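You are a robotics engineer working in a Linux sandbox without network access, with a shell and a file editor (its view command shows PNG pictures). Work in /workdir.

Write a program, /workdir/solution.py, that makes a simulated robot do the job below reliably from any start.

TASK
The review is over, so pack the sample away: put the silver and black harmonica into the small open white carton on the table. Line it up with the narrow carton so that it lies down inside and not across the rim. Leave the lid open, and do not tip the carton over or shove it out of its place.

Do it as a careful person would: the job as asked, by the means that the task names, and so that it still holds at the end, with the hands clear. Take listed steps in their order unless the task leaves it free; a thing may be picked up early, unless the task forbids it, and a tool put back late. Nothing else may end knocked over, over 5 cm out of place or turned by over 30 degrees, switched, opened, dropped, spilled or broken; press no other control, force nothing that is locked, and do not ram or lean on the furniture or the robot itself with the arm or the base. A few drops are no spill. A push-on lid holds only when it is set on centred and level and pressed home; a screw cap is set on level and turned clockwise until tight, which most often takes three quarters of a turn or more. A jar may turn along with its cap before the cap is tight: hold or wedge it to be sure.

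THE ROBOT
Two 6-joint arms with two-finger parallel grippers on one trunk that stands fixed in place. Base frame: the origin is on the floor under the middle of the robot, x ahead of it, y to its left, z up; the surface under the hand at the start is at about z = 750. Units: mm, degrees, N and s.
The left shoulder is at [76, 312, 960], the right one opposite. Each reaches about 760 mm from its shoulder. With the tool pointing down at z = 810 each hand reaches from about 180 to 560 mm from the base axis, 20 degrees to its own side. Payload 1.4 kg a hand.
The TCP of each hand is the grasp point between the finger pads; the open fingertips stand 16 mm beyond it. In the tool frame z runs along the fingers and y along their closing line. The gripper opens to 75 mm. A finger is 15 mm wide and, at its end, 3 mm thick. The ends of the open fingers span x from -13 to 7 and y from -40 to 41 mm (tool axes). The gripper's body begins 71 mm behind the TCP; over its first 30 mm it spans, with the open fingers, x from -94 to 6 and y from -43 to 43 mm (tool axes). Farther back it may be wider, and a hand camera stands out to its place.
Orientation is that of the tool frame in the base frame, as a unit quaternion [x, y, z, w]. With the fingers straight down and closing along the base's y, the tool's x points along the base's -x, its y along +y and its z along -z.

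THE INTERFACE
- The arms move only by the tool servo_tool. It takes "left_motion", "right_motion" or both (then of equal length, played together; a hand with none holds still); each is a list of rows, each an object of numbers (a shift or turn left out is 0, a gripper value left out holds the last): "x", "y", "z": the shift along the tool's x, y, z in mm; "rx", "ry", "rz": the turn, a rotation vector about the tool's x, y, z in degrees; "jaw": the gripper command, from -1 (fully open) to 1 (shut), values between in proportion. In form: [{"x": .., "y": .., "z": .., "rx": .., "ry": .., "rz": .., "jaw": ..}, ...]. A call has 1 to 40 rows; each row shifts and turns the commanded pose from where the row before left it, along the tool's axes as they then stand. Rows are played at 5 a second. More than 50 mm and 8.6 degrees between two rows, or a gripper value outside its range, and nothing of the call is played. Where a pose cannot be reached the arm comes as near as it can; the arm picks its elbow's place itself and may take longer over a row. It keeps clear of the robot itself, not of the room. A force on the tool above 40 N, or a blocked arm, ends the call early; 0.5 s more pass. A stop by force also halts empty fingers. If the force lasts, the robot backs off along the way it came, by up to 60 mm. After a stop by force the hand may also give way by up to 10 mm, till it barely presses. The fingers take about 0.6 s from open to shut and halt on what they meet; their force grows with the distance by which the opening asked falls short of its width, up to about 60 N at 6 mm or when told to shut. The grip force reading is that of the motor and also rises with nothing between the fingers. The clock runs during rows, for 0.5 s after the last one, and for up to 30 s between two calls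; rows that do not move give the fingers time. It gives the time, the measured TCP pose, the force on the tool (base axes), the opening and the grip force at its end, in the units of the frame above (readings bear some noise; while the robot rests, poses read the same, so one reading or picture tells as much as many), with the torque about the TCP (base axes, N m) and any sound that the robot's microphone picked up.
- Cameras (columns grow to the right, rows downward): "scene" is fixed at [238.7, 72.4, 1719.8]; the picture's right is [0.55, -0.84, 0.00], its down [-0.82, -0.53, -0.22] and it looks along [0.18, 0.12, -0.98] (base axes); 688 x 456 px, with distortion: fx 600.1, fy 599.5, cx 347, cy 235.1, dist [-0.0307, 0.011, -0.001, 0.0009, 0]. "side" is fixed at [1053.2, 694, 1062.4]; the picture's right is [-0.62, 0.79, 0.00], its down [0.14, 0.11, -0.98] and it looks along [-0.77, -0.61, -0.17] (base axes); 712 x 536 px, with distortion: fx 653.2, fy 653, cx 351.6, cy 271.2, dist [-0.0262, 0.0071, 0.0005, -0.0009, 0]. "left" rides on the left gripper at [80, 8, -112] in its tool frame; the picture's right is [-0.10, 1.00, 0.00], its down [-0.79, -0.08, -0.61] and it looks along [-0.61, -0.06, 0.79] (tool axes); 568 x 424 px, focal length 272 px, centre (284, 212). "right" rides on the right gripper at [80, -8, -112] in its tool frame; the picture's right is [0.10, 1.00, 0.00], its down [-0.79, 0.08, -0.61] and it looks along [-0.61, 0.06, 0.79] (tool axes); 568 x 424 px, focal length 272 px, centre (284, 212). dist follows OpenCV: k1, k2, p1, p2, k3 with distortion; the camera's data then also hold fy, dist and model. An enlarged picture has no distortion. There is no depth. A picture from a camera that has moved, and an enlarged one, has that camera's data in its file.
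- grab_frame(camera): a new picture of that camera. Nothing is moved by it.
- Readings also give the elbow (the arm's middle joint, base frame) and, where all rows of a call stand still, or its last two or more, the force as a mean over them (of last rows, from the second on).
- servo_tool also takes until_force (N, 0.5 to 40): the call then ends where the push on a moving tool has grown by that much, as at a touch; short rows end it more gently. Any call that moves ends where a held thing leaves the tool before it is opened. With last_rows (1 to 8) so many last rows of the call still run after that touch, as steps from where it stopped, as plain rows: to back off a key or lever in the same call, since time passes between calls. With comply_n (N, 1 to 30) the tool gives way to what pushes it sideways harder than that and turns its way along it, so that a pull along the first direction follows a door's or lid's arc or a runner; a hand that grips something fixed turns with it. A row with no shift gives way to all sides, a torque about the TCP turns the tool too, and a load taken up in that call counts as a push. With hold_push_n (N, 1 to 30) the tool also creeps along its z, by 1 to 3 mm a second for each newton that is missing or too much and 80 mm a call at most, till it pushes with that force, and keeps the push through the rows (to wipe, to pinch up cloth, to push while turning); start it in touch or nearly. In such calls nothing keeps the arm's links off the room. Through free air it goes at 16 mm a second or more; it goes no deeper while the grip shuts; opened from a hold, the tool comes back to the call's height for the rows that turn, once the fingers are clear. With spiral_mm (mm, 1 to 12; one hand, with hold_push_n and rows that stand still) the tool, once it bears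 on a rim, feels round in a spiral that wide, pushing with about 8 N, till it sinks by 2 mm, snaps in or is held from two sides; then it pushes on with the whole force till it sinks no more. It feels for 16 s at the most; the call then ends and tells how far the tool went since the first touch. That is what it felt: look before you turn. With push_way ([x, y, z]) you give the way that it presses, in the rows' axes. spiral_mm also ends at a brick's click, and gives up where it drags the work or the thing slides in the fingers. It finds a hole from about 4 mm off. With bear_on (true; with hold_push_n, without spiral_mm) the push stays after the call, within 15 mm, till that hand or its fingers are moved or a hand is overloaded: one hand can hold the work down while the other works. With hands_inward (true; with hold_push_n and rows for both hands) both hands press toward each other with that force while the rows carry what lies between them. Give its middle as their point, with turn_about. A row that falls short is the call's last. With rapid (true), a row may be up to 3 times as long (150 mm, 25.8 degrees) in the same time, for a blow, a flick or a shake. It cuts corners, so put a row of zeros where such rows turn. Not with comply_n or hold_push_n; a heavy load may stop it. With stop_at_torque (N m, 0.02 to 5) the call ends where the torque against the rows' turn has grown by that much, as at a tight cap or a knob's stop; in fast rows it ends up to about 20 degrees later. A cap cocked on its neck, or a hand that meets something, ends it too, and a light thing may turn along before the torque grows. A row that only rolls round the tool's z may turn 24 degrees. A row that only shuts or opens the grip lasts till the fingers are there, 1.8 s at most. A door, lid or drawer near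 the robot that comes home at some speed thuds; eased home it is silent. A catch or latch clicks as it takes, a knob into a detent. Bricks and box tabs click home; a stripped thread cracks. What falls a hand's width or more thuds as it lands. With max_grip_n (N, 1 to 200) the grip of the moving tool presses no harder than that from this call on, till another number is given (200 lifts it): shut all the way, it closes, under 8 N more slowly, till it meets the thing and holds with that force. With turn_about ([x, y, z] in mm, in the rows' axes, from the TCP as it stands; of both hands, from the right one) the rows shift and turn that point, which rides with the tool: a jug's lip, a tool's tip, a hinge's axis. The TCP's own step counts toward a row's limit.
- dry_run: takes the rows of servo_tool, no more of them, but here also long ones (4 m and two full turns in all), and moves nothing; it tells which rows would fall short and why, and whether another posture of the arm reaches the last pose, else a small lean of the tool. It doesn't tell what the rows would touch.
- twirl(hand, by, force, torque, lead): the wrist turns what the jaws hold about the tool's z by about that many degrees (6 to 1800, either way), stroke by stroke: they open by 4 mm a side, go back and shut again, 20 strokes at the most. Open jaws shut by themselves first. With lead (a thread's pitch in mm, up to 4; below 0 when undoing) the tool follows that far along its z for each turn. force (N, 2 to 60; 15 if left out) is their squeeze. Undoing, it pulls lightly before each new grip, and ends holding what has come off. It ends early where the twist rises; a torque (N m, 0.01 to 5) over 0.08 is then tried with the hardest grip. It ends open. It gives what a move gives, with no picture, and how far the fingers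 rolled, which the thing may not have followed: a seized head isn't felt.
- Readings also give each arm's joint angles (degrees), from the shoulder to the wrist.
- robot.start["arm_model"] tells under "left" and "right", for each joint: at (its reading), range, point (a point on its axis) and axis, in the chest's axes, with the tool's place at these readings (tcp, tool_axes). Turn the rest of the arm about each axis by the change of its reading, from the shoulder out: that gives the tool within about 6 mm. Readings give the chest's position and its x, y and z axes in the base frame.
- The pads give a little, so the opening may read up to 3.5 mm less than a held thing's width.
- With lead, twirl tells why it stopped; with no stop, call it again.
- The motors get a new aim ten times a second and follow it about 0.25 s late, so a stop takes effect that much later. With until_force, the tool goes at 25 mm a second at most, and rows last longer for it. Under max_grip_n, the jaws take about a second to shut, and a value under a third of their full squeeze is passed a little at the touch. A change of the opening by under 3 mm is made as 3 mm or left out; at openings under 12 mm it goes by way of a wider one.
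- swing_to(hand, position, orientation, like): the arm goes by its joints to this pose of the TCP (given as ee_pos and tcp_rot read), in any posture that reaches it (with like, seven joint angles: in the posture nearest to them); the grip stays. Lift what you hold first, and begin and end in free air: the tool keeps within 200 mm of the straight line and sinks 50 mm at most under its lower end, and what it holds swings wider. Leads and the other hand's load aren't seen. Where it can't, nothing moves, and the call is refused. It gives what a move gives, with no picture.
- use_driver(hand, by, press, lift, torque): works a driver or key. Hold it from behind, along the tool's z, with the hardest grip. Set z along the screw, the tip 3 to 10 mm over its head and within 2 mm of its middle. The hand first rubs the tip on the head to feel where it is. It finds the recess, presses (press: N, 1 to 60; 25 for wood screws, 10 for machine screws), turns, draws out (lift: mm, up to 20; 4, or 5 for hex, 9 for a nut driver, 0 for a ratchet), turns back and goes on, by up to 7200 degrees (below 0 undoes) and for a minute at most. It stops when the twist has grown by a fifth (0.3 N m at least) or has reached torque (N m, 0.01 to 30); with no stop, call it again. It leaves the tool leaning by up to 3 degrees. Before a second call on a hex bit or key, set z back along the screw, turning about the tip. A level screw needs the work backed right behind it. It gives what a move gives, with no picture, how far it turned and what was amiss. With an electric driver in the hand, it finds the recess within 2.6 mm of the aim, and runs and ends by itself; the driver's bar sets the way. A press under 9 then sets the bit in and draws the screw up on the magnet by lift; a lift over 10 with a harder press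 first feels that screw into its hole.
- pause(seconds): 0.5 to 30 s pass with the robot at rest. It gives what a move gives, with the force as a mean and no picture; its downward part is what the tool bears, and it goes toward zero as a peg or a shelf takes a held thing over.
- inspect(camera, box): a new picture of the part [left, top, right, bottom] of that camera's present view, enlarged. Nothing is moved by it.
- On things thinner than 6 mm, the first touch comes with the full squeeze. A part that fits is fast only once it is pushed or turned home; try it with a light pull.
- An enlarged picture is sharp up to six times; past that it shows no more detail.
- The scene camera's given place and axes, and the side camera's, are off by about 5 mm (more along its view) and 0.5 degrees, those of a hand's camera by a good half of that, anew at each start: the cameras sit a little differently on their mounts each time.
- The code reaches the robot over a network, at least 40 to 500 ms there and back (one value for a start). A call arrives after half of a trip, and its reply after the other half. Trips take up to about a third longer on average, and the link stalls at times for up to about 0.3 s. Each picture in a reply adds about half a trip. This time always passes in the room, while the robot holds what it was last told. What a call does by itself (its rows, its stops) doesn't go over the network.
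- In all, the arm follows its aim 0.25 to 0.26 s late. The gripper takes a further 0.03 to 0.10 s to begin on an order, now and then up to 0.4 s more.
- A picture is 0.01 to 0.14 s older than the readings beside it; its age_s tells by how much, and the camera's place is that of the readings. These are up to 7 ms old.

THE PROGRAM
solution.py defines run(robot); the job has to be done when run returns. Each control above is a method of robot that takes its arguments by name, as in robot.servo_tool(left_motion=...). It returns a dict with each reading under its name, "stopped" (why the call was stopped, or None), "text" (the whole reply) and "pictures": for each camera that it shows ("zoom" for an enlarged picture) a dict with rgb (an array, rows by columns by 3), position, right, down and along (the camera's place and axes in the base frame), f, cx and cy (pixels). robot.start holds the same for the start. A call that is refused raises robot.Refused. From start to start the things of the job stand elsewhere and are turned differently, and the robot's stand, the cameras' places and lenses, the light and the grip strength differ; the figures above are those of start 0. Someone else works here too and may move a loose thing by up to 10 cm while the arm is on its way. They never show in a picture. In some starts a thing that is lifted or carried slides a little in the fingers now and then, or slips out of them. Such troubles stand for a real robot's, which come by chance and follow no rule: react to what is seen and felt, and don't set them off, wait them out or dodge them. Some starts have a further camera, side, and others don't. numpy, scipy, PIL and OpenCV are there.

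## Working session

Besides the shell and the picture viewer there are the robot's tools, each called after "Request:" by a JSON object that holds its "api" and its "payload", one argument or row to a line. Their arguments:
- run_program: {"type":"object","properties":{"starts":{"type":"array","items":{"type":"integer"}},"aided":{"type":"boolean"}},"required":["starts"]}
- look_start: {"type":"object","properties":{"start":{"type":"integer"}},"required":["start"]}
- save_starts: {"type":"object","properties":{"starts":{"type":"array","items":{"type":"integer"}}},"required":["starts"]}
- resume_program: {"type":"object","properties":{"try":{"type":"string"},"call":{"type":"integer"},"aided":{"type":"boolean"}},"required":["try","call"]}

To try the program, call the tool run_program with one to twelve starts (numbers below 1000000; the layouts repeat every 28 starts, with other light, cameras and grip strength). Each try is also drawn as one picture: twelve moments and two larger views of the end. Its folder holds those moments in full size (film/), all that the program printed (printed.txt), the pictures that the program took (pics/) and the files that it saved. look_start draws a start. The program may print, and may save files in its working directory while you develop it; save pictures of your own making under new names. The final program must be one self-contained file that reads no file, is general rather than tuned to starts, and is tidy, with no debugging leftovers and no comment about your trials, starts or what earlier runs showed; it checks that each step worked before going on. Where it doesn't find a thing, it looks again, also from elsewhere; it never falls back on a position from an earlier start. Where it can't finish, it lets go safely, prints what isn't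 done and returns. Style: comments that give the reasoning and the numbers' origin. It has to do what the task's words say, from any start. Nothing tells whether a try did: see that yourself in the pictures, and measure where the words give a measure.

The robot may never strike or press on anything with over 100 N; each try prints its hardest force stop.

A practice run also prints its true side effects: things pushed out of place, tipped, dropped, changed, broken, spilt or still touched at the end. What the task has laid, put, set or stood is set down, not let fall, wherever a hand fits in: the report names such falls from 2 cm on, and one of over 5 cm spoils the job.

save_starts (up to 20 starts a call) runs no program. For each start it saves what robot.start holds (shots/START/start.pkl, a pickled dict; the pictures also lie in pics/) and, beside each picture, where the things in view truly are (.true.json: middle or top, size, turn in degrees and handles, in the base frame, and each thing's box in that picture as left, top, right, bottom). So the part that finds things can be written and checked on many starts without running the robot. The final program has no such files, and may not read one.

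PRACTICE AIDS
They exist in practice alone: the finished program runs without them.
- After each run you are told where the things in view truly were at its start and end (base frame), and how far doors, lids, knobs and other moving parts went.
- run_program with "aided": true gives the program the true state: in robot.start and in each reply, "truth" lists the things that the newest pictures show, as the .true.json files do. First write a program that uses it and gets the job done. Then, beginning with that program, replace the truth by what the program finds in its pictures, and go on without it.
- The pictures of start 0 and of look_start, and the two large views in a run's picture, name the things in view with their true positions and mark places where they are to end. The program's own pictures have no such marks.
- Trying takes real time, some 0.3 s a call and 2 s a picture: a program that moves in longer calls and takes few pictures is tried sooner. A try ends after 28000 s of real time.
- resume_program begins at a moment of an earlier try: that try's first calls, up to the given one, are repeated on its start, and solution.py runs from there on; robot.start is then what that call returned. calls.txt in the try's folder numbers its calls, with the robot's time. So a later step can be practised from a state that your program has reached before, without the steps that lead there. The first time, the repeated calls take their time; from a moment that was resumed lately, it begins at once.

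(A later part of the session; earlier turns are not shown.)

```bash
cd /workdir; cat src/b_vision.py
```

```text
# ------------------------------------------------------------------ shapes

def along_edges(edges, spacing=3.0):
    """Points along 3D edges, each with the piece of edge that it stands for."""
    points, pieces = [], []
    for a, b in edges:
        count = max(1, round(np.linalg.norm(b - a) / spacing))
        points.append(a + np.outer((np.arange(count) + 0.5) / count, b - a))
        pieces.append(np.tile((b - a) / count, (count, 1)))
    return np.concatenate(points), np.concatenate(pieces)


class HarmonicaShape:
    """Hull of the comb and the two domed covers; origin in the middle, x along it."""

    corners = mirrored((51, 10.8, 4), (50, 11.6, 4), (49, 10.8, 7.4),
                       (38, 12.6, 8.0), (38, 11.5, 9.7), (38, 7, 10.5))
    hull = ConvexHull(corners)

    def outline(self, eye):
        # Only the silhouette is used: the covers mirror, so inner edges wander.
        facing = self.hull.equations @ np.r_[eye, 1] > 0
        edges = [np.delete(self.hull.simplices[face], k)
                 for face in np.flatnonzero(facing)
                 for k, other in enumerate(self.hull.neighbors[face]) if not facing[other]]
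        return along_edges(self.corners[np.array(edges)], spacing=2.5)


class CartonShape:
    """Walls, lid and tuck flap; origin under the middle, x along it, hinge at -y."""

    def __init__(self, lid_angle):
        self.lid_angle = lid_angle
        length, width, height = CARTON
        cos, sin = np.cos(np.radians(lid_angle)), np.sin(np.radians(lid_angle))
        corner = np.array([-length / 2, -width / 2, 0])
        hinge = corner + height * Z + 1.2 * X
        lid, flap = LID * np.array([0, cos, sin]), FLAP * np.array([0, sin, -cos])
        # Each panel is a corner and its two sides. Lid and flap are a little shorter than the walls.
        self.panels = np.array([
            (corner, length * X, height * Z), (corner + width * Y, length * X, height * Z),
            (corner, width * Y, height * Z), (corner + length * X, width * Y, height * Z),
            (hinge, (length - 2.4) * X, lid), (hinge + lid + 5 * X, (length - 12.4) * X, flap)])
        edges = [(o + v, o + u + v) for o, u, v in self.panels] + [(o, o + u) for o, u, v in self.panels[:4]]
        for o, u, v in self.panels[[0, 1, 4]]:
            edges += [(o, o + v), (o + u, o + u + v)]
        self.points, self.pieces = along_edges(edges, spacing=4.0)
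        on_rim = np.isclose(self.points[:, 2:], height) & np.isclose(abs(self.points), CARTON / 2)
        self.outward = np.sign(self.points) * on_rim

    def outline(self, eye):
        """The edge points that no panel hides from the eye."""
        rays = eye - self.points
        rays /= np.linalg.norm(rays, axis=1, keepdims=True)
        seen = np.ones(len(rays), bool)
        for o, u, v in self.panels:
            normal = np.cross(u, v)
            distance = (o - self.points) @ normal / (rays @ normal + 1e-9)
            hit = self.points + distance[:, None] * rays - o
            a, b = hit @ u / (u @ u), hit @ v / (v @ v)
            seen &= ~((distance > 1.5) & (abs(a - 0.5) < 0.5) & (abs(b - 0.5) < 0.5))
        # The inner foot of a wall lies under the floor.
        low = self.points[:, 2] < FLOOR
        inward = np.all(abs(self.points[:, :2] + rays[:, :2]) <= CARTON[:2] / 2, axis=1)
        seen &= ~(low & inward)
        # Of a wall seen from outside, the rim shows 1 mm farther in, against the shaded inside.
        points = self.points - self.outward * ((rays * self.outward).sum(axis=1, keepdims=True) > 0)
        return points[seen], self.pieces[seen]

    def clearances(self, points):
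        """Least distance of a set of points from each panel; the last two are lid and flap."""
        gaps = []
        for o, u, v in self.panels:
            offsets = points - o
            nearest = sum(np.clip(offsets @ side / (side @ side), 0, 1)[..., None] * side for side in (u, v))
            gaps.append(np.linalg.norm(offsets - nearest, axis=-1).min(axis=-1))
        return np.stack(gaps, -1)


HARMONICA_SHAPE = HarmonicaShape()


# ---------------------------------------------------------------- pictures

def sample(image, pixels):
    pixels = np.asarray(pixels, np.float32)
    flat = pixels.reshape(len(pixels), -1, 2)
    values = cv2.remap(image, flat[..., 0], flat[..., 1], cv2.INTER_LINEAR,
                       borderMode=cv2.BORDER_REPLICATE)
    return values.reshape(pixels.shape[:-1] + image.shape[2:])


class Picture:
    """A picture without distortion, with its camera."""

    def __init__(self, data):
        self.eye = np.array(data["position"], float)
        self.axes = np.array([data["right"], data["down"], data["along"]], float)
        self.focal, self.centre = data["f"], np.array([data["cx"], data["cy"]])
        self.size = np.array(data["rgb"].shape[1::-1])
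        self.hidden = np.zeros(data["rgb"].shape[:2], np.uint8)
        # Logarithms make shade and exposure a matter of the first channel alone:
        # brightness, then green against magenta, then red against blue.
        r, g, b = np.moveaxis(np.log(data["rgb"].astype(np.float32) + 10), 2, 0)
        colour = np.dstack([(r + g + b) / 3, g - (r + b) / 2, (r - b) / 2])
        self.colour = cv2.GaussianBlur(colour, (0, 0), 0.9)

    def project(self, points):
        local = (points - self.eye) @ self.axes.T
        return self.centre + self.focal * local[..., :2] / np.maximum(local[..., 2:], 5.0)

    def shows(self, pixels):
        inside = np.all((pixels > 3) & (pixels < self.size - 4), axis=-1)
        return inside & (sample(self.hidden, pixels) == 0)

    def hide(self, corners, margin):
        """Leave a convex body, widened by a margin in pixels, out of all fits."""
        hull = cv2.convexHull(self.project(corners).round().astype(np.int32))
        cv2.fillConvexPoly(self.hidden, hull, 255)
        cv2.polylines(self.hidden, [hull], True, 255, 2 * margin + 1)

    def plain_contrast(self):
        """Colour with brightness played down, so that shadows make weak edges."""
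        return self.colour * np.float32([0.35, 1.2, 0.8])

    def silhouette_contrast(self, pose):
        """A picture of only 'table or not', for the harmonica expected at this pose."""
        angles, radii = np.meshgrid(np.radians(np.arange(0, 360, 4)), np.arange(30, 95, 5))
        ring = np.stack([radii * np.cos(angles), radii * np.sin(angles), 0 * radii], -1)
        pixels = self.project(pose[:3, 3] - HARMONICA[2] / 2 * Z + ring.reshape(-1, 3))
        pixels = pixels[self.shows(pixels)]
        if len(pixels) < 50:
            return self.plain_contrast()
        around = sample(self.colour, pixels)
        light, green, _ = np.moveaxis(self.colour, 2, 0)
        usual = np.median(around, axis=0)
        table = (((self.colour - usual) / [0.7, 0.06, 0.09]) ** 2).sum(axis=2) < 1
        # The cloth stays green in deep shade, also where its lit parts are burnt out.
        greenest = np.percentile(around[:, 1], 90)
        table |= (green > max(greenest - 0.075, 0.045)) & (light > usual[0] - 1.15)
        # The covers mirror the cloth in streaks up to 3 mm wide and have white
        # highlights: close the streaks and fill what is enclosed.
        width = 2 * round(2.0 * self.focal / np.linalg.norm(pose[:3, 3] - self.eye)) + 1
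        thing = cv2.morphologyEx((~table).astype(np.uint8), cv2.MORPH_CLOSE,
                                 cv2.getStructuringElement(cv2.MORPH_ELLIPSE, (width, width)))
        for hole in cv2.findContours(1 - thing, cv2.RETR_LIST, cv2.CHAIN_APPROX_SIMPLE)[0]:
            if cv2.contourArea(hole) < 60 * width ** 2:
                cv2.fillPoly(thing, [hole], 1)
        return 0.15 * cv2.GaussianBlur(thing.astype(np.float32), (0, 0), 1.2)[..., None]


# --------------------------------------------------------- fitting a shape

class Fitter:
    """Lays a shape's edges on the edges of a picture."""

    CLEAR_EDGE = 0.025  # contrast per pixel of a plain edge; grain gives about 0.004
    DIRECTIONS = 12

    def __init__(self, picture, contrast):
        self.picture = picture
        self.dx = cv2.Sobel(contrast, cv2.CV_32F, 1, 0, scale=1 / 8).reshape(contrast.shape)
        self.dy = cv2.Sobel(contrast, cv2.CV_32F, 0, 1, scale=1 / 8).reshape(contrast.shape)
        self.rng = np.random.default_rng(0)

    def strength(self, dx, dy, nx, ny):
        """How much more the picture changes across an edge than along it."""
        across = np.sqrt(((dx * nx + dy * ny) ** 2).sum(axis=-1))
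        along = np.sqrt(((dx * ny - dy * nx) ** 2).sum(axis=-1))
        return np.maximum(across - along, 0) / self.CLEAR_EDGE

    def edges(self, shape, pose):
        """Visible edge points: in the shape, in the picture, their normals and lengths."""
        points, pieces = shape.outline(np.linalg.solve(pose, np.r_[self.picture.eye, 1])[:3])
        pixels = self.picture.project(apply(pose, points))
        runs = self.picture.project(apply(pose, points + pieces)) - pixels
        lengths = np.linalg.norm(runs, axis=1) + 1e-6
        normals = runs[:, ::-1] * [1, -1] / lengths[:, None]
        seen = self.picture.shows(pixels)
        return points[seen], pixels[seen], normals[seen], np.minimum(lengths[seen], 8.0)

    def profiles(self, pixels, normals, offsets):
        """Edge strength at offsets across each edge point."""
        lines = pixels[:, None] + offsets[:, None] * normals[:, None]
        nx, ny = normals.T[:, :, None, None]
        strength = self.strength(sample(self.dx, lines), sample(self.dy, lines), nx, ny)
        return strength * self.picture.shows(lines)

    def support(self, shape, pose):
        """The share of the shape's visible edges that the picture has, from 0 to 1."""
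        _, pixels, normals, lengths = self.edges(shape, pose)
        if len(pixels) < 15:
            return 0.0
        found = self.profiles(pixels, normals, np.arange(-1.0, 1.5)).max(axis=1)
        return float(np.average(np.minimum(found, 1), weights=lengths))

    def refine(self, shape, pose, guess, spread):
        """Gauss-Newton steps to the nearest edges, held to the guess by its spread."""
        for reach in (8, 6, 5, 4, 3, 3, 2.5):
            points, pixels, normals, lengths = self.edges(shape, pose)
            if len(points) < 15:
                break
            offsets = np.arange(-reach, reach + 0.1, 0.5)
            profiles = self.profiles(pixels, normals, offsets)
            best = (np.sqrt(profiles) * np.exp(-0.5 * (offsets / reach) ** 2)).argmax(axis=1)
            misses = offsets[best]
            # Errors of the shape are shared by neighbours: 30 px of edge count as one reading.
            trust = np.minimum(profiles[np.arange(len(best)), best], 1) * lengths / 30
            moved = self.picture.project(apply(nudged(pose, 0.1 * np.eye(6)), points))
            slopes = (((moved - pixels) * normals).sum(axis=-1) / 0.1).T
            astray = step_between(guess, pose)
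            step = np.zeros(6)
            for _ in range(3):
                weights = trust / (1 + ((misses - slopes @ step) / (0.4 * reach)) ** 2) ** 2
                normal = (slopes.T * weights) @ slopes + np.diag(spread ** -2)
                step = np.linalg.solve(normal, (slopes.T * weights) @ misses - astray / spread ** 2)
            pose = nudged(pose, step)
        return pose

    def candidates(self, shape, guess, spread):
        """Distinct likely poses, from random poses narrowed down in three rounds."""
        points, pixels, normals, lengths = self.edges(shape, guess)
        if len(points) < 15:
            return []
        chosen = self.rng.choice(len(points), 90, p=lengths / lengths.sum())
        points, normals = points[chosen], normals[chosen]
        angles = np.arange(self.DIRECTIONS) * np.pi / self.DIRECTIONS
        layers = abs(normals @ [np.cos(angles), np.sin(angles)]).argmax(axis=1)
        maps = [np.minimum(self.strength(self.dx, self.dy, np.float32(np.cos(a)), np.float32(np.sin(a))), 1)
                for a in angles]
        steps = self.rng.normal(size=(20000, 6)) * 1.2
        for slack, scatter in ((4, 0.3), (2, 0.12), (1, 0)):
            disc = cv2.getStructuringElement(cv2.MORPH_ELLIPSE, (2 * slack + 1,) * 2)
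            wide = np.array([cv2.GaussianBlur(cv2.dilate(m, disc), (0, 0), slack) for m in maps])
            wide[:, self.picture.hidden > 0] = 0.3  # neither for nor against
            pixels = self.picture.project(apply(nudged(guess, steps * spread), points))
            column, row = np.moveaxis(np.clip(pixels, 0, self.picture.size - 1).astype(int), 2, 0)
            merit = wide[layers, row, column].mean(axis=1) - self.oddness(steps)
            order = np.argsort(-merit)[:200]
            steps, pixels = steps[order], pixels[order]
            if scatter:
                steps = np.repeat(steps, 40, axis=0) + self.rng.normal(size=(8000, 6)) * scatter
        kept = []
        for k in range(len(steps)):
            if all(np.linalg.norm(pixels[k] - pixels[j], axis=1).mean() > 4 for j in kept):
                kept.append(k)
        return list(nudged(guess, steps[kept[:5]] * spread))

    @staticmethod
    def oddness(steps):
        """Price of straying from the guess; steps are in units of its spread."""
        return 0.004 * (steps ** 2).sum(axis=-1)

    def fit(self, shape, guess, spread):
        """Best pose near the guess, and its support.

        spread is the guess's uncertainty: mm along, then degrees about, the shape's axes.
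        """
        spread = np.asarray(spread, float)
        poses = [self.refine(shape, pose, guess, spread)
                 for pose in [guess] + self.candidates(shape, guess, spread)]
        pose = max(poses, key=lambda p: self.support(shape, p) - self.oddness(step_between(guess, p) / spread))
        return pose, self.support(shape, pose)


# ------------------------------------------------------- the view from above

def patches(picture, size, height, brightness):
    """Places (x, y, yaw) where an uncoloured oblong lies on the coloured table, best first.

    Harmonica and carton are grey or white; the cloth is green (0.12 in the second
    colour channel) and the wood red (0.35 in the third). brightness is the range of
    the oblong's log brightness against the cloth's.
    """
    light, green, red = np.moveaxis(picture.colour, 2, 0)
    cloth = (green > 0.05) & (light > np.median(light))
    cloth_light, cloth_green = (np.median(light[cloth]), np.median(green[cloth])) if cloth.any() else (5.2, 0.12)
    ground = np.clip(np.maximum((green - cloth_green + 0.085) / 0.05, (red - 0.15) / 0.08), 0, 1)
    layers = np.dstack([ground, light - cloth_light]).astype(np.float32)

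    # For each yaw the picture is redrawn as a turned map of the plane at that height.
    cell, middle = 2.5, np.array([550.0, 0.0])
    grid = np.stack(np.meshgrid(*[np.arange(-240, 240)] * 2), -1) * cell
    long, wide = (np.asarray(size) / cell).round().astype(int)
    gap, strip = 3, 3
    found = []
    for yaw in range(0, 180, 6):
        places = middle + grid @ turn(Z, yaw)[:2, :2].T
        pixels = picture.project(np.dstack([places, np.full(grid.shape[:2], TABLE_Z + height)]))
        plan = sample(layers, pixels)
        inner = cv2.blur(plan, (long, wide))
        flank, end = cv2.blur(plan[..., 0], (long, strip)), cv2.blur(plan[..., 0], (strip, wide))
        sides = [np.roll(flank, sign * (wide // 2 + gap), axis=0) for sign in (-1, 1)]
        sides += [np.roll(end, sign * (long // 2 + gap), axis=1) for sign in (-1, 1)]
        # One side may be lost, where the thing lies against another.
        merit = (1 - inner[..., 0]) ** 2 * np.mean(sides, axis=0) ** 2
        merit *= (inner[..., 1] > brightness[0]) & (inner[..., 1] < brightness[1])
        merit *= picture.shows(pixels) & (places[..., 0] > 250)
        peaks = (merit == cv2.dilate(merit, np.ones((15, 15)))) & (merit > 0.2)
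        found += [(m, *place, yaw) for m, place in zip(merit[peaks], places[peaks])]
    kept = []
    for _, x, y, yaw in sorted(found, reverse=True):
        if all(np.hypot(x - other[0], y - other[1]) > 35 for other in kept):
            kept.append((x, y, yaw))
    return kept[:4]
```

```bash
cd /workdir; cat src/c_arm.py; cat src/z_dev.py
```

```text
# --------------------------------------------------------------- the hands

def finger_points(gap, sign):
    """Points on the edges of one finger's wedge, in the tool frame."""
    z = np.arange(-66, 17, 82 / 14)
    far, thick = (np.interp(z, (-66, -35, -6, 16), sizes) for sizes in ((-46, -28, -12, 1), (25, 14, 7.2, 3)))
    return np.concatenate([np.column_stack(np.broadcast_arrays(x, sign * (gap / 2 + y), z))
                           for x in (far, 7) for y in (0, thick)])


BODY = np.array(list(itertools.product((-94, -44, 6), (-46, 0, 46), (-100, -66))), float)
CAMERA_BOX = np.array([80, 0, -112]) + mirrored((18, 24, 18))


def hand_points(gap):
    return np.concatenate([finger_points(gap, -1), finger_points(gap, 1), BODY, CAMERA_BOX])


# Links of both arms, from robot.start["arm_model"] turned back to zero.
SHOULDER_OUT, UPPER_ARM, WRIST_LINK = 20.0, 264.0, 74.0
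FOREARM = np.array([-60.0, 0.0, 245.1])
WRIST_TO_TCP = np.array([44.0, 0.0, 166.3])
JOINT_LOW = np.array([-140, -88, 2, -88, -88, -118])
JOINT_HIGH = np.array([140, 118, 175, 88, 88, 118])


def pose_for(foot, joints):
    """Forward kinematics; foot is the first joint's axis at shoulder height."""
    pose = shift(foot)
    links = (SHOULDER_OUT * X, UPPER_ARM * Z, FOREARM, WRIST_LINK * Z, 0 * Z, WRIST_TO_TCP)
    for axis, angle, link in zip((Z, Y, Y, Y, X, Z), np.moveaxis(joints, -1, 0), links):
        pose = pose @ turn(axis, angle) @ shift(link)
    return pose


def joints_for(foot, poses):
    """Inverse kinematics: joint angles, and the mm of stretch that are left."""
    axes = poses[..., :3, :3]
    wrist = poses[..., :3, 3] - axes @ WRIST_TO_TCP - foot
    swing = np.arctan2(wrist[..., 1], wrist[..., 0])
    axes = turn(Z, -np.degrees(swing))[..., :3, :3] @ axes
    dip = np.arctan2(axes[..., 0, 2], axes[..., 2, 2]) % (2 * np.pi)
    sideways = -np.arcsin(np.clip(axes[..., 1, 2], -1, 1))
    twist = np.arctan2(axes[..., 1, 0], axes[..., 1, 1])
    out = np.hypot(wrist[..., 0], wrist[..., 1]) - SHOULDER_OUT - WRIST_LINK * np.sin(dip)
    up = wrist[..., 2] - WRIST_LINK * np.cos(dip)
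    span, forearm = np.hypot(out, up), np.linalg.norm(FOREARM)
    bend = np.arccos(np.clip((span ** 2 - UPPER_ARM ** 2 - forearm ** 2) / (2 * UPPER_ARM * forearm), -1, 1))
    shoulder = np.arctan2(out, up) - np.arctan2(forearm * np.sin(bend), UPPER_ARM + forearm * np.cos(bend))
    elbow = bend - np.arctan2(FOREARM[0], FOREARM[2])
    joints = np.stack([swing, shoulder, elbow, dip - shoulder - elbow, sideways, twist], -1)
    return np.degrees(joints), UPPER_ARM + forearm - span


class Arm:
    """One arm, with what has been learnt about its errors.

    Friction leaves each joint short of its command on the side it came from, so the
    command is set ahead by that much. The hand also points a few degrees off its
    reading; skew is that turn about the TCP, and all poses in and out allow for it.
    """

    # Degrees by which the joints trail in slow moves; the shoulder's is 8 mm at the hand.
    FRICTION = np.array([0.18, 0.85, 0.35, 0.2, 0.4, 0.25])
    # Degrees by which they sag under the harmonica, 6 mm at the hand.
    SAG = np.array([0, 0.4, 0.3, 0.1, 0, 0])

    def __init__(self, robot, name):
        self.robot, self.name, self.reply = robot, name, robot.start
        points = np.array(robot.start["arm_model"][name]["point"])
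        self.foot = np.array(robot.start["chest position"]) + [*points[0, :2], points[1, 2]]
        self.skew = np.eye(3)
        self.camera_error = None  # in the tool frame, once the fingertips have shown it
        self.loaded = False
        self.command = self.reading
        self.lead = np.array([-self.FRICTION, self.FRICTION])  # for going down, and up, in angle
        self.way = np.zeros(6)                                 # from -1 to 1: how each joint last went

    @property
    def reading(self):
        pose = shift(self.reply[f"{self.name}_ee_pos"])
        pose[:3, :3] = Rotation.from_quat(self.reply[f"{self.name}_tcp_rot"]).as_matrix()
        return pose

    @property
    def pose(self):
        pose = self.reading
        pose[:3, :3] = self.skew @ pose[:3, :3]
        return pose

    @property
    def gap(self):
        return self.reply[f"{self.name}_finger_gap"]

    def solve(self, poses):
        read = np.array(poses)
        read[..., :3, :3] = self.skew.T @ read[..., :3, :3]
        return joints_for(self.foot, read)

    def strain(self, poses):
        """Cost of being near full stretch or a joint's end; infinite beyond them."""
        joints, stretch = self.solve(poses)
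        room = np.minimum(joints - JOINT_LOW, JOINT_HIGH - joints).min(axis=-1)
        cost = (np.maximum(25 - stretch, 0) / 8) ** 2 + (np.maximum(12 - room, 0) / 5) ** 2
        return np.where((stretch > 4) & (room > 2.5), cost, np.inf)

    def within_reach(self, pose):
        """The pose, drawn level toward the shoulder if the arm is too short for it."""
        for _ in range(4):
            wrist = apply(pose, -WRIST_TO_TCP[None])[0]
            inward = (self.foot - wrist) * [1, 1, 0]
            pose = shift(inward / np.linalg.norm(inward) * max(4 - self.solve(pose)[1], 0)) @ pose
        return pose

    def path(self, start, end, step):
        """Poses from start to end: the TCP goes straight, the hand turns as its joints allow."""
        ends = self.solve(np.array([start, end]))[0]
        count = int(np.ceil(max(np.linalg.norm(end[:3, 3] - start[:3, 3]) / step,
                                abs(ends[1] - ends[0]).max() / 5.5, 1)))
        shares = np.arange(1, count + 1)[:, None] / count
        poses = pose_for(self.foot, ends[0] + shares * (ends[1] - ends[0]))
        poses[:, :3, :3] = self.skew @ poses[:, :3, :3]
        poses[:, :3, 3] = start[:3, 3] + shares * (end[:3, 3] - start[:3, 3])
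        return np.array([self.within_reach(pose) for pose in poses])

    def play(self, rows, **options):
        for first in range(0, len(rows), 40):
            self.reply = self.robot.servo_tool(**{f"{self.name}_motion": rows[first:first + 40]}, **options)
            if self.reply["stopped"]:
                # The command then stays about where the hand is.
                self.command, self.way = self.reading, np.zeros(6)
                raise Setback(f"the {self.name} arm was stopped: {self.reply['stopped']}")

    def move(self, target, step=25.0, gap=None, touching=False):
        """Go to a pose in rows of step mm; touching says that something may hold it up."""
        joints = joints_for(self.foot, self.reading)[0]
        rows = []
        for aim in self.solve(self.path(self.pose, self.within_reach(target), step))[0]:
            self.way = np.clip(self.way + (aim - joints) / 0.08, -1, 1)
            joints = aim
            lead = self.lead.mean(axis=0) + self.way * np.diff(self.lead, axis=0)[0] / 2
            command = pose_for(self.foot, joints + lead - self.loaded * self.SAG)
            rows += self.rows_to(command)
        rows.append({"x": 0.0})  # time to come to rest
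        if gap is not None:
            rows[0]["jaw"] = 1 - 2 * gap / FULL_GAP
        self.play(rows)
        if not touching:
            self.learn_friction(joints)

    def rows_to(self, command):
        """Rows that bring the command to this pose, each within the limits for a row."""
        step = step_between(self.command, command)
        parts = int(max(np.linalg.norm(step[:3]) / 45, np.linalg.norm(step[3:]) / 8)) + 1
        rows = []
        for pose in nudged(self.command, np.outer(np.arange(1, parts + 1) / parts, step)):
            row = step_between(self.command, pose)
            rows.append(dict(zip(("x", "y", "z", "rx", "ry", "rz"), row.tolist())))
            self.command = pose
        return rows

    def learn_friction(self, aim):
        joints = joints_for(self.foot, self.reading)[0]
        shares = np.array([1 - self.way, 1 + self.way]) / 2
        self.lead += 0.9 * shares * np.clip(aim - joints, -1.0, 1.0)
        usual = np.array([-self.FRICTION, self.FRICTION])
        self.lead = np.clip(self.lead, usual - 1.2, usual + 1.2)
        self.lead[1] = np.maximum(self.lead[1], self.lead[0])
        # A larger difference is no friction: the command is not where it was thought to be.
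        trail = joints_for(self.foot, self.command)[0] - joints
        if np.any(abs(trail) > self.FRICTION + 2.5):
            self.command = pose_for(self.foot, joints + (shares * self.lead).sum(axis=0))

    def set_gap(self, gap, **options):
        # The fingers may take 0.5 s to begin and 1 s to shut.
        self.play([{"jaw": 1 - 2 * gap / FULL_GAP}] * 4, **options)

    def park(self):
        """Rise, then draw back in front of the shoulder, out of the scene camera's view."""
        target = shift(self.foot + [200, 0.07 * self.foot[1], 40]) @ turn(Y, 180)
        rise = TABLE_Z + 130 - self.pose[2, 3]
        if rise > 5:
            self.move(shift(rise * Z) @ self.pose, step=12)
        if np.linalg.norm(self.pose[:3, 3] - target[:3, 3]) > 25:
            self.move(target, step=35, gap=FULL_GAP)

    def look(self):
        """A picture from the hand's camera, placed by all that is known, with the hand masked."""
        picture = take_picture(self.robot, self.name)
        tcp = self.pose[:3, 3]
        picture.eye = tcp + self.skew @ (picture.eye - tcp)
        picture.axes = picture.axes @ self.skew.T
        if self.camera_error is None:
            self.camera_error = camera_error(picture, self.pose, self.gap)
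        known = self.camera_error is not None
        if known:
            picture.eye += self.pose[:3, :3] @ self.camera_error
        for part in (finger_points(self.gap, -1), finger_points(self.gap, 1), BODY):
            picture.hide(apply(self.pose, part), 4 if known else 8)
        return picture

    def level(self, seen, yaw):
        """Learn the skew from a thing that truly lies level at this yaw; returns its pose."""
        level = turn(Z, yaw)
        change = level[:3, :3] @ seen[:3, :3].T
        self.skew = change @ self.skew
        tcp = self.pose[:3, 3]
        level[:3, 3] = tcp + change @ (seen[:3, 3] - tcp)
        return level


def take_picture(robot, camera, around=None):
    """A camera's whole view, or the part round a place at 2.2 px a mm. Neither is distorted."""
    whole = Picture(robot.start["pictures"][camera]) if around is not None else None
    size = np.array(robot.start["pictures"][camera]["rgb"].shape[1::-1])
    box = [0, 0, *size]
    if around is not None:
        part = size * np.clip(whole.focal / np.linalg.norm(around - whole.eye) / 2.2, 1 / 6, 1)
        corner = np.clip(whole.project(around) - part / 2, 0, size - part)
        box = [*corner, *(corner + part)]
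    return Picture(robot.inspect(camera=camera, box=[int(edge) for edge in box])["pictures"]["zoom"])


def camera_error(picture, tool, gap):
    """How far the hand's camera sits off its given place, told by the two fingertips.

    None unless both stand out clearly against what lies behind them.
    """
    tips = apply(tool, np.array([(5.5, sign * (gap / 2 + 1.6), 16) for sign in (-1, 1)]))
    expected = picture.project(tips)
    seen = []
    for column, row in expected.round().astype(int):
        # The fingers point up in the picture; the error is 12 px at most.
        window = picture.colour[row - 16:row + 26, column - 18:column + 19, 0]
        dark, light = np.percentile(window[-8:], 15), np.percentile(window[:4], 10)
        if light - dark < 0.6:
            return None
        mask = (np.exp(window) < (np.exp(dark) + np.exp(light)) / 2).astype(np.uint8)
        labels = cv2.connectedComponents(mask)[1]
        finger = labels[-1, window[-1].argmin()]
        rows, columns = np.nonzero(labels == finger)
        top = rows <= rows.min() + 1
        if finger == 0 or rows.min() < 2 or np.ptp(columns[top]) > 9:
            return None
        seen.append((column - 18 + columns[top].mean(), row - 16 + rows.min() - 0.5))
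    slopes = np.array([(picture.project(tips - axis) - expected).ravel() for axis in tool[:3, :3].T]).T
    misses = (np.array(seen) - expected).ravel()
    # The tips are found to 0.8 px, the mount is good to 3 mm.
    error = np.linalg.solve(slopes.T @ slopes + (0.8 / 3) ** 2 * np.eye(3), slopes.T @ misses)
    return error if abs(misses - slopes @ error).max() < 2 else None



# ==== DEV ====
import pickle as _pk, time as _tm, sys as _sys, traceback as _tb
_LOG=open('log.txt','w'); _FITS=[]; _TRUTH=[None]; _N=[0]; _PICS=[]; _MOVES=[]
np.set_printoptions(precision=1,suppress=True,linewidth=200)
import builtins as _bi
def _log(*a): _bi.print(*a,file=_LOG,flush=True)
def _tr():
    if not _TRUTH[0]: return ''
    T={t['name']:t for t in _TRUTH[0]}
    return ' '.join(f"{n[0].upper()}{T[n]['centre']}y{T[n].get('yaw')}t{T[n].get('tilt')}" for n in('harmonica','carton') if n in T)
class _Robot:
    def __init__(s,r): s._r=r; s.start=r.start; s.Refused=r.Refused
    def __getattr__(s,n):
        f=getattr(s._r,n)
        def g(**k):
            r=f(**k); _N[0]+=1
            if r.get('truth'): _TRUTH[0]=r['truth']
            if r.get('stopped'): _log('  STOP',r['stopped'],r['text'][:300])
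            return r
        return g
_pinit=Picture.__init__
def _pi(s,d): _pinit(s,d); s.data=d
Picture.__init__=_pi
_fit=Fitter.fit
def _f(s,shape,guess,spread):
    P,sup=_fit(s,shape,guess,spread); who=_sys._getframe(1).f_code.co_name
    if who in('fit_harmonica','<listcomp>'): who=_sys._getframe(2).f_code.co_name
    _log(f'[{_N[0]}] fit{len(_FITS)} {who} {getattr(shape,"lid_angle","H")} sup {sup:.2f} at {P[:3,3]} yaw {yaw_of(P):.1f} d {step_between(guess,P)} {_tr()}')
    if not _PICS or _PICS[-1]['data'] is not s.picture.data:
        _PICS.append(dict(data=s.picture.data,eye=s.picture.eye,axes=s.picture.axes))
    _FITS.append(dict(who=who,pic=len(_PICS)-1,hidden=cv2.imencode('.png',s.picture.hidden)[1],lid=getattr(shape,'lid_angle',None),guess=guess,spread=spread,pose=P,sup=sup,truth=_TRUTH[0],tool=_JOB[0].arm.pose,gap=_JOB[0].arm.gap,held=_JOB[0].held))
    return P,sup
Fitter.fit=_f
_move=Arm.move
def _m(s,target,*a,**k):
    q0=joints_for(s.foot,s.reading)[0]; c0=joints_for(s.foot,s.command)[0]
    try: _move(s,target,*a,**k)
    finally:
        t=s.within_reach(target)
        _MOVES.append(dict(who=_sys._getframe(1).f_code.co_name,arm=s.name,q0=q0,c0=c0,aim=s.solve(t)[0],c=joints_for(s.foot,s.command)[0],q=joints_for(s.foot,s.reading)[0],way=s.way.copy(),loaded=s.loaded,miss=(s.pose-t)[:3,3],touch=k.get('touching',False)))
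        _log(f'[{_N[0]}] t{s.reply["clock"]:.0f} {_sys._getframe(1).f_code.co_name} {s.name} to {target[:3,3]} short {np.linalg.norm((t-target)[:3,3]):.0f} miss {(s.pose-t)[:3,3]} rot {step_between(t,s.pose)[3:]} gap {s.gap} F {s.reply[s.name+"_contact_force"]} skew {Rotation.from_matrix(s.skew).as_rotvec(degrees=True)} cam {s.camera_error}')
Arm.move=_m
_pg=plan_grasp
def plan_grasp(arm,h,c,*a,**k):
    r=_pg(arm,h,c,*a,**k); g=r[2]
    _log(f'plan {arm.name} cost {r[0]:.1f} yaw {yaw_of(r[1]):.0f} tips {apply(g,TIP[None])[0]} pitch {np.degrees(np.arcsin(g[0,2])):.0f} roll {np.degrees(np.arctan2(g[2,1],g[1,1])):.0f}')
    return r
_pp=Job.plan_place
def _p(s):
    r=_pp(s); g=squared(s.held); seat=r@np.linalg.inv(g)
    _log(f'seat {seat[:3,3]} rot {Rotation.from_matrix(seat[:3,:3]).as_rotvec(degrees=True)} tips {apply(g,TIP[None])[0]} pitch {np.degrees(np.arcsin(g[0,2])):.0f} cock {step_between(np.linalg.inv(g),s.held)}')
    return r
Job.plan_place=_p
_sg=Arm.set_gap
def _g(s,gap,**k):
    _sg(s,gap,**k); _log(f'[{_N[0]}] set_gap {gap:.1f} -> {s.gap} f {s.reply[s.name+"_grasp_force"]}')
    if _sys._getframe(1).f_code.co_name=='release' and gap>0:
        J=_JOB[0]; t=np.linalg.inv(J.carton.pose)@s.pose
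        pred=40-0.38*(CARTON[2]-apply(t,TIP[None])[0,2])/-t[2,2]
        _log(f'RELEASE tips {apply(t,TIP[None])[0]} room {pred:.1f} harm {(t@J.held)[:3,3]} {_tr()}')
        if _PROBE:
            _sg(s,42); g=s.gap; _log(f'PROBE {g} pred {pred:.1f} diff {g-pred:.1f}'); _sg(s,min(gap,g-2))
Arm.set_gap=_g
_de=Job.descend
def _d(s,*a,**k):
    r=_de(s,*a,**k); _log('DESCEND miss',r); return r
Job.descend=_d
_fl=fit_lid
def fit_lid(*a):
    r=_fl(*a); _log(f'LID {r[0].lid_angle} sup {r[2]:.2f} at {r[1][:3,3]} yaw {yaw_of(r[1]):.1f}'); return r
_print=print
def print(*a):
    _log('PRINT',*a)
    if a[0]!='inside': _print(*a)
_ca=Job.carry; _DROPPED=[]
class _End(Exception): pass
def _c(s,target):
    t=np.linalg.inv(s.carton.pose)@target
    if _DROP and not _DROPPED and abs(t[1,3])<15 and _sys._getframe(1).f_code.co_name=='place':
        import os; n=int(os.getcwd().split('start')[-1]) if 'start' in os.getcwd() else int(abs(s.robot.start['left_joint angles'][0]*10))
        y=_DROP[(n//28)%len(_DROP)]; _DROPPED.append(y)
        s.arm.move(s.carton.pose@shift([0,y,0])@t); s.arm.set_gap(45); s.arm.loaded=False; s.held=None
        take_picture(s.robot,'side'); _log('DROP',y,_tr()); _bi.print('DROP',y,_tr())
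        raise Setback('dropped on purpose')
    _ca(s,target)
Job.carry=_c
_pi0=Job.pick
def _pk2(s,*a):
    if _DROPPED and _STOP: raise _End()
    _pi0(s,*a)
Job.pick=_pk2
_vw=Job.views
def _v(s):
    for k,v in enumerate(_vw(s)):
        yield v
        if _DROPPED and _STOP: raise _End()
Job.views=_v
_JOB=[None]; _ji=Job.__init__
def _j(s,r): _ji(s,r); _JOB[0]=s
Job.__init__=_j
_si=Setback.__init__
def _s(s,*a): Exception.__init__(s,*a); _log('SETBACK',*a)
Setback.__init__=_s
_run=run
def run(robot):
    try: _run(_Robot(robot))
    except _End: pass
    except Exception: _log(_tb.format_exc()); _bi.print("CRASH, see log")
    finally:
        for p in _PICS:
            p['data']=dict(p['data']); p['data']['rgb']=cv2.imencode('.png',p['data']['rgb'])[1]
        _pk.dump((_PICS,_FITS),open('fits.pkl','wb')); _pk.dump(_MOVES,open('moves.pkl','wb'))
```

```bash
cd /workdir; cat src/d_job.py
```

```text
# ------------------------------------------------------- finding the things

# Uncertainty of a guess, as Fitter.fit takes it. A fixed camera is good to 0.5 degrees
# and takes heights from the table; a hand's camera is up to 6 degrees off.
FROM_AFAR = np.array([8, 8, 7, 0.7, 0.7, 5])
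FIRST_LOOK = np.array([12, 12, 7, 4, 4, 4])
NEXT_LOOK = np.array([5, 4, 4, 2, 2, 2])

# Least share of its edges that a thing must show. Chance fits stay under these.
HARMONICA_SEEN, CARTON_SEEN, CARTON_FOUND = 0.6, 0.55, 0.75


def harmonica_places(picture):
    """Rough poses of what may be the harmonica."""
    return [on_table(x, y, yaw, HARMONICA[2] / 2)
            for x, y, yaw in patches(picture, HARMONICA[:2], 14, (-1.8, -0.15))]


def carton_places(picture):
    """Rough poses of what may be the carton, in pairs: the lid may be on either side.

    Carton and open lid make one patch 88 mm wide, with its middle 18 mm toward the lid.
    """
    return [[on_table(x, y, yaw + flip) @ shift(18 * Y) for flip in (0, 180)]
            for x, y, yaw in patches(picture, (CARTON[0], 88), 35, (-0.8, 0.4))]


def fit_harmonica(picture, guess, spread):
    return Fitter(picture, picture.silhouette_contrast(guess)).fit(HARMONICA_SHAPE, guess, spread)


def find_harmonica(view, close_up, spread):
    """The harmonica's pose on the table, or None."""
    for guess in harmonica_places(view):
        pose, support = fit_harmonica(close_up(guess), guess, spread)
        if support > 0.5:
            return on_table(*pose[:2, 3], yaw_of(pose), HARMONICA[2] / 2)
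    return None


def find_carton(view, close_up, spread):
    """The carton, and the harmonica's pose if that shows inside it; or None for either."""
    for guesses in carton_places(view):
        picture = close_up(guesses[0])
        fitter = Fitter(picture, picture.plain_contrast())
        fits = [(shape, *fitter.fit(shape, guess, spread))
                for guess in guesses for shape in map(CartonShape, (110, 140))]
        shape, pose, _ = max(fits, key=lambda fit: fit[2])
        shape, pose, support = fit_lid(fitter, pose, spread / 2)
        if support > CARTON_FOUND:
            return Carton(on_table(*pose[:2, 3], yaw_of(pose)), shape), harmonica_inside(picture, pose, shape)
    return None, None


def fit_lid(fitter, pose, spread):
    """Shape, pose and support of the carton with the lid angle that fits best."""
    shapes = [CartonShape(angle) for angle in range(90, 151, 5)]
    poses = [fitter.refine(shape, pose, pose, spread) for shape in shapes]
    return max(zip(shapes, poses, map(fitter.support, shapes, poses)), key=lambda fit: fit[2])


def harmonica_inside(picture, carton_pose, shape):
    """The harmonica's pose in the carton's frame, if it shows there."""
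    guess = carton_pose @ shift((FLOOR + HARMONICA[2] / 2) * Z)
    pose, support = Fitter(picture, picture.plain_contrast()).fit(HARMONICA_SHAPE, guess, [12, 6, 1, 2, 2, 4])
    # The empty carton has edges too, but its floor is about as light as its lid.
    top = apply(pose, np.array([(x, y, 9.0) for x in range(-48, 49, 4) for y in (-7, 0, 7)]))
    corner, long, wide = shape.panels[4]
    lid = apply(carton_pose, corner + wide / 3 + np.outer(np.linspace(0.1, 0.9, 30), long))
    dark, light = (np.median(sample(picture.colour, picture.project(points))[:, 0]) for points in (top, lid))
    print("inside", round(support, 2), round(light - dark, 2))
    if support > 0.75 and light - dark > 0.15:
        return np.linalg.inv(carton_pose) @ pose
    return None


def between_walls(pose, slack):
    """Whether a harmonica at this pose in the carton's frame is clear of the rim."""
    corners = apply(pose, HARMONICA_SHAPE.corners)
    return bool(np.all(abs(corners[:, :2]) < CARTON[:2] / 2 - WALL + slack))


class Carton:
    def __init__(self, pose, shape):
        self.pose, self.shape = pose, shape

    def clearances(self, tools, points):
        """Distance from each panel of these points that ride on the tool."""
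        return self.shape.clearances(apply(np.linalg.inv(self.pose) @ tools, points))


# ------------------------------------------------------------------ planning

OPEN = 41.0   # gap round the harmonica: 6.5 mm to spare on each side
TIPS = 5.5    # fingertips over its underside: deep enough to bear a slide of 10 mm
CARRY = 40.0  # height of its underside on the way, kept low in case it slips
CROSS = 47.0  # and over the wall: 20 mm to spare for a slide and the arm's sag


def grid(*values):
    return [axis.ravel().astype(float) for axis in np.meshgrid(*values, indexing="ij")]


def grip_pose(along, pitch, roll, tips):
    """The tool in the harmonica's frame.

    The fingertips are along mm from its middle and tips mm over its underside. The fingers
    point ahead by pitch and aside by roll, which lets the short arm reach farther.
    """
    place = np.stack(np.broadcast_arrays(along, 0, tips - HARMONICA[2] / 2), -1)
    return shift(place) @ turn(X, roll) @ turn(Y, 180 - pitch) @ shift(-TIP)


def squared(held):
    """The grip for a harmonica held at this pose, without its slight cocking between the pads."""
    lengthwise = held[:3, 0]
    pitch = np.degrees(np.arctan2(lengthwise[2], -lengthwise[0]))
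    along, _, height = apply(np.linalg.inv(held), TIP[None])[0]
    return grip_pose(along, pitch, 0, height + HARMONICA[2] / 2)


def lowest(tools, points):
    """Height over the table of the lowest of these points that ride on the tool."""
    return apply(tools, points)[..., 2].min(axis=-1) - TABLE_Z


def rise_for_room(tool, gap):
    """How much higher the tool, in the carton's frame, must be to open this wide between the walls."""
    thickness = (CARTON[1] - 2 * WALL - gap) / 2
    depth = (thickness - TIP_THICKNESS) / TAPER * -tool[2, 2]
    return CARTON[2] - depth - apply(tool, TIP[None])[0, 2]


def plan_seat(arm, grip, carton):
    """Cost and pose, in the carton's frame, of the best way to set the harmonica in.

    Level and in the middle is best. For reach it may lie 10 of the spare 17 mm off the
    middle, or touch down with one end first.
    """
    along, flip, tilt, roll = grid((-10, -5, 0, 5, 10), (0, 180), (-9, -6, -3, 0, 3, 6, 9), (-5, 0, 5))
    height = FLOOR + HARMONICA[2] / 2 + HARMONICA[0] / 2 * abs(np.sin(np.radians(tilt)))
    seats = shift(np.column_stack([along, 0 * along, height])) @ turn(Z, flip) @ turn(X, roll) @ turn(Y, tilt)
    tools = carton.pose @ seats @ grip
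    cost = (along / 7) ** 2 + (tilt / 3.5) ** 2 + (roll / 3) ** 2
    cost += np.maximum(arm.strain(tools), arm.strain(shift(CARRY * Z) @ tools))
    cost += (np.maximum(25 - lowest(tools, CAMERA_BOX), 0) / 8) ** 2
    best = np.argsort(cost)[:20]
    flap = carton.clearances(tools[best], hand_points(34))[:, -1]
    cost[best] += (np.maximum(14 - flap, 0) / 3) ** 2
    best = best[cost[best].argmin()]
    return cost[best], seats[best]


def plan_grasp(arm, harmonica, carton):
    """Cost, the harmonica's pose with x the way the hand faces, and the tool in that frame."""
    options = []
    for along, pitch in itertools.product((-20, -10, 0, 10), range(0, 46, 5)):
        # The grip is surest in the middle. Less pitch leaves the camera more room.
        cost = (along / 10) ** 2 + (pitch / 40) ** 2 + plan_seat(arm, grip_pose(along, pitch, 0, TIPS), carton)[0]
        flip, roll = grid((0, 180), range(-27, 28, 3))
        # The lower of the open fingertips stays over the cloth.
        tips = np.maximum(TIPS, 0.5 + (OPEN / 2 + 1.5) * abs(np.sin(np.radians(roll))))
        poses, grasps = harmonica @ turn(Z, flip), grip_pose(along, pitch, roll, tips)
        tools = poses @ grasps
        cost = cost + (roll / 10) ** 2 + np.maximum(arm.strain(tools), arm.strain(shift(CARRY * Z) @ tools))
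        cost += (np.maximum(20 - lowest(tools, CAMERA_BOX), 0) / 6) ** 2
        cost += (np.maximum(10 - carton.clearances(tools, hand_points(OPEN)).min(axis=1), 0) / 2) ** 2
        options += zip(cost, poses, grasps)
    return min(options, key=lambda option: option[0])


# ------------------------------------------------------------------- the job

def flat(pose):
    """The pose with its tilt taken out."""
    return shift(pose[:3, 3]) @ turn(Z, yaw_of(pose))


class Job:
    def __init__(self, robot):
        self.robot = robot
        self.arms = [Arm(robot, name) for name in ("left", "right")]
        self.carton = self.harmonica = None
        self.held = None    # the harmonica in the tool frame
        self.origin = None  # the tool's pose where the harmonica was picked up

    # Looking

    def views(self):
        """Views of the table, each with a way to get a close-up and its spread."""
        for camera in ("scene", "side"):
            if camera in self.robot.start["pictures"]:
                yield (take_picture(self.robot, camera),
                       lambda pose: take_picture(self.robot, camera, pose[:3, 3]), FROM_AFAR)
        for arm, turned in itertools.product(self.arms, (35, 5)):
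            # From 250 mm up and turned inward, the wide hand camera sees half the table.
            inward = -np.sign(arm.foot[1]) * turned
            arm.move(shift(arm.foot + [0, 0, 10]) @ turn(Z, inward) @ shift(400 * X) @ turn(Y, 180), step=35)
            picture = arm.look()
            arm.park()
            yield picture, lambda pose: picture, FIRST_LOOK

    def survey(self):
        """Find the carton, and return the harmonica's pose; None if it lies packed."""
        for arm in sorted(self.arms, key=lambda arm: arm is not self.arm):
            arm.park()
        carton = harmonica = None
        for view, close_up, spread in self.views():
            if carton is None:
                carton, inside = find_carton(view, close_up, spread)
                if inside is not None and between_walls(inside, slack=2.5):
                    return None
            if harmonica is None:
                harmonica = find_harmonica(view, close_up, spread)
            if carton is not None and harmonica is not None:
                self.carton = carton
                return harmonica
        raise Setback(f"the {'carton' if carton is None else 'harmonica'} is not to be seen")

    def see_harmonica(self, spread=NEXT_LOOK):
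        """Bring the harmonica's pose on the table up to date, and return it without tilt."""
        self.harmonica, support = fit_harmonica(self.arm.look(), self.harmonica, spread)
        # Close up, the hand's shadow may swallow a part of the outline.
        if support < (HARMONICA_SEEN if spread is FIRST_LOOK else 0.4):
            raise Setback("the harmonica is no longer where it was seen")
        return flat(self.harmonica)

    def see_carton(self, spread=NEXT_LOOK, also_hide=None):
        """Bring the carton's pose, and with it the hand's skew, up to date."""
        picture = self.arm.look()
        picture.hide(apply(self.arm.pose @ self.held, HARMONICA_SHAPE.corners), 8)
        if also_hide is not None:
            picture.hide(apply(also_hide, HARMONICA_SHAPE.corners), 8)
        pose, support = Fitter(picture, picture.plain_contrast()).fit(self.carton.shape, self.carton.pose, spread)
        if support < CARTON_SEEN:
            raise Setback("the carton is no longer where it was seen")
        self.carton.pose = self.arm.level(pose, yaw_of(self.carton.pose) if spread is NEXT_LOOK else yaw_of(pose))
        return self.carton.pose

    def holding(self):
        # The pads give by up to 3.5 mm; cocked between them, the harmonica is wider.
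        return 17 < self.arm.gap < 35

    def see_load(self):
        """Bring the harmonica's pose in the hand up to date; it may have slid."""
        if not self.holding():
            raise Setback("the harmonica has left the fingers")
        tool = self.arm.pose
        pose, support = fit_harmonica(self.arm.look(), tool @ self.held, [6, 1.5, 3, 5, 6, 1.5])
        if support > 0.35:
            self.held = np.linalg.inv(tool) @ pose
        if apply(squared(self.held), TIP[None])[0, 2] > 4.5:
            raise Setback("the harmonica has slid to the fingertips")

    # Moving

    def descend(self, frame, tool, see, limits):
        """Lower the hand to a pose in a frame that see() renews; returns the miss in that frame.

        Friction repeats only while the way does. So a stop 11 mm short tells how far the
        joints trail, and a miss is mended by coming down anew.
        """
        arm = self.arm
        for tries_left in (2, 1, 0):
            target = frame @ tool
            arm.move(shift(11 * Z) @ target, step=6)
            if (arm.pose - target)[2, 3] > 1.5:
                arm.move(target, step=4, touching=True)
            if (arm.pose - target)[2, 3] > 3.5:
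                arm.move(shift(-3.5 * Z) @ target, step=4, touching=True)
            frame = see()
            miss = apply(np.linalg.inv(frame) @ arm.pose, TIP[None])[0] - apply(tool, TIP[None])[0]
            if np.all((miss > limits[0]) & (miss < limits[1])) or not tries_left:
                return miss
            arm.move(shift(26 * Z) @ frame @ tool, step=8)

    def pick(self, harmonica):
        plans = [(*plan_grasp(arm, harmonica, self.carton), arm) for arm in self.arms]
        cost, self.harmonica, grasp, self.arm = min(plans, key=lambda plan: plan[0])
        if not np.isfinite(cost):
            raise Setback("neither arm reaches both the harmonica and the carton")
        arm = self.arm
        arm.move(self.harmonica @ grasp @ shift(-90 * Z), step=35, gap=OPEN)
        arm.move(shift(26 * Z) @ self.see_harmonica(FIRST_LOOK) @ grasp, step=12)
        miss = self.descend(self.see_harmonica(), grasp, self.see_harmonica, limits=((-10, -3, -4), (10, 3, 2.5)))
        if np.any(abs(miss) > (16, 5, 6)):
            raise Setback("the fingers do not get down beside the harmonica")
        self.origin = arm.pose
        # Closing centres the harmonica and turns it into line, and rolls it half way to the pads.
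        found = np.linalg.inv(arm.pose) @ self.harmonica
        square = np.linalg.inv(squared(found))
        self.held = square @ turn(X, step_between(square, found)[3] / 2)
        arm.set_gap(0, max_grip_n=40)
        if not self.holding():
            raise Setback("the fingers did not close on the harmonica")
        arm.loaded = True
        arm.move(shift(CARRY * Z) @ arm.pose, step=12)
        self.see_load()

    def carry(self, target):
        """Move the load level, and higher only where the carton stands in the way."""
        arm = self.arm
        load = apply(self.held, np.array([(x, y, -10.5) for x in range(-51, 52, 6) for y in (-14, 14)]))
        points = np.concatenate([hand_points(arm.gap), load])
        for rise in (0, 15, 30, 50):
            start, end = shift(rise * Z) @ arm.pose, shift(rise * Z) @ target
            if np.all(self.carton.clearances(arm.path(start, end, 8), points) > (5, 5, 5, 5, 10, 10)):
                break
        if rise:
            arm.move(start, step=12)
            arm.move(end, step=18)
        arm.move(target, step=18)

    def plan_place(self):
        """The tool's pose, in the carton's frame, that seats the harmonica."""
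        cost, seat = plan_seat(self.arm, squared(self.held), self.carton)
        if not np.isfinite(cost):
            raise Setback("the carton is out of reach with this grip")
        return seat @ squared(self.held)

    def place(self):
        arm, carton = self.arm, self.carton
        # First from the open side and a little behind, where the load hides none of the carton.
        seated = self.plan_place()
        behind = -15 * np.sign(seated[1, 1])
        self.carry(carton.pose @ shift([behind, 70, CROSS - FLOOR]) @ seated)
        self.see_load()
        self.see_carton(FIRST_LOOK)
        seated = self.plan_place()
        self.carry(carton.pose @ shift((CROSS - FLOOR) * Z) @ seated)
        # Then down in two steps: to just over the rim, and as far as the fingers can still open.
        arm.move(self.see_carton() @ shift((CARTON[2] - FLOOR + 2) * Z) @ seated, step=6)
        seated = shift(max(rise_for_room(seated, self.release_gap() + 1.5), -1) * Z) @ seated
        # A harmonica that has slid down meets the floor early; on the rim it holds the tips above that.
        early = CARTON[2] - 2 - apply(seated, TIP[None])[0, 2]
        miss = self.descend(self.see_carton(), seated, self.see_carton, limits=((-8, -3.5, -3), (8, 3.5, early)))
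        if miss[2] > early or not between_walls(np.linalg.inv(carton.pose) @ arm.pose @ self.held, slack=2):
            raise Setback("the harmonica does not go down into the carton")

    def release_gap(self):
        # The jaws make no change under 3 mm, and may end 0.8 mm short.
        return max(self.arm.gap, HARMONICA[1]) + 3.6

    def release(self):
        """Let go inside the carton. Fingers that bear on both walls would lift it."""
        arm = self.arm
        for _ in range(3):
            gap, down, standing = self.release_gap(), arm.pose, self.carton.pose
            arm.set_gap(gap)
            arm.loaded = False
            if arm.gap > gap - 1.3:
                arm.move(shift(14 * Z) @ down, step=5)
                risen = (arm.pose - down)[2, 3]
                self.carton.pose = shift(risen / 2 * Z) @ standing  # half way, to favour neither answer
                if (self.see_carton(also_hide=down @ self.held) - standing)[2, 3] < risen / 2:
                    self.held = None
                    return
                self.carton.pose = standing
                arm.move(down, step=5, touching=True)
            # Higher up the fingers are thinner between the walls.
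            arm.set_gap(0, max_grip_n=15)
            arm.loaded = True
            arm.move(shift(4 * Z) @ arm.pose, touching=True)
        raise Setback("the fingers have no room to open")

    def let_go(self):
        """Set the harmonica, if it is still held, down where it came from."""
        arm = self.arm
        if self.held is not None and self.holding():
            arm.move(shift(max(self.origin[2, 3] + CARRY - arm.pose[2, 3], 0) * Z) @ arm.pose, step=8)
            self.carry(shift(CARRY * Z) @ self.origin)
            arm.move(self.origin, step=6, touching=True)
            arm.set_gap(OPEN)
        self.held, arm.loaded = None, False


def run(robot):
    job = Job(robot)
    trouble = None
    for attempts_left in range(6, -1, -1):
        try:
            job.let_go()
            harmonica = job.survey()
            if harmonica is None:
                print("The harmonica lies in the carton.")
                return
            if attempts_left:
                job.pick(harmonica)
                job.place()
                job.release()
        except (Setback, robot.Refused) as setback:
            trouble = setback
            print(f"Starting again: {setback}.")
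    print(f"Not done: the harmonica is not in the carton ({trouble}).")
```

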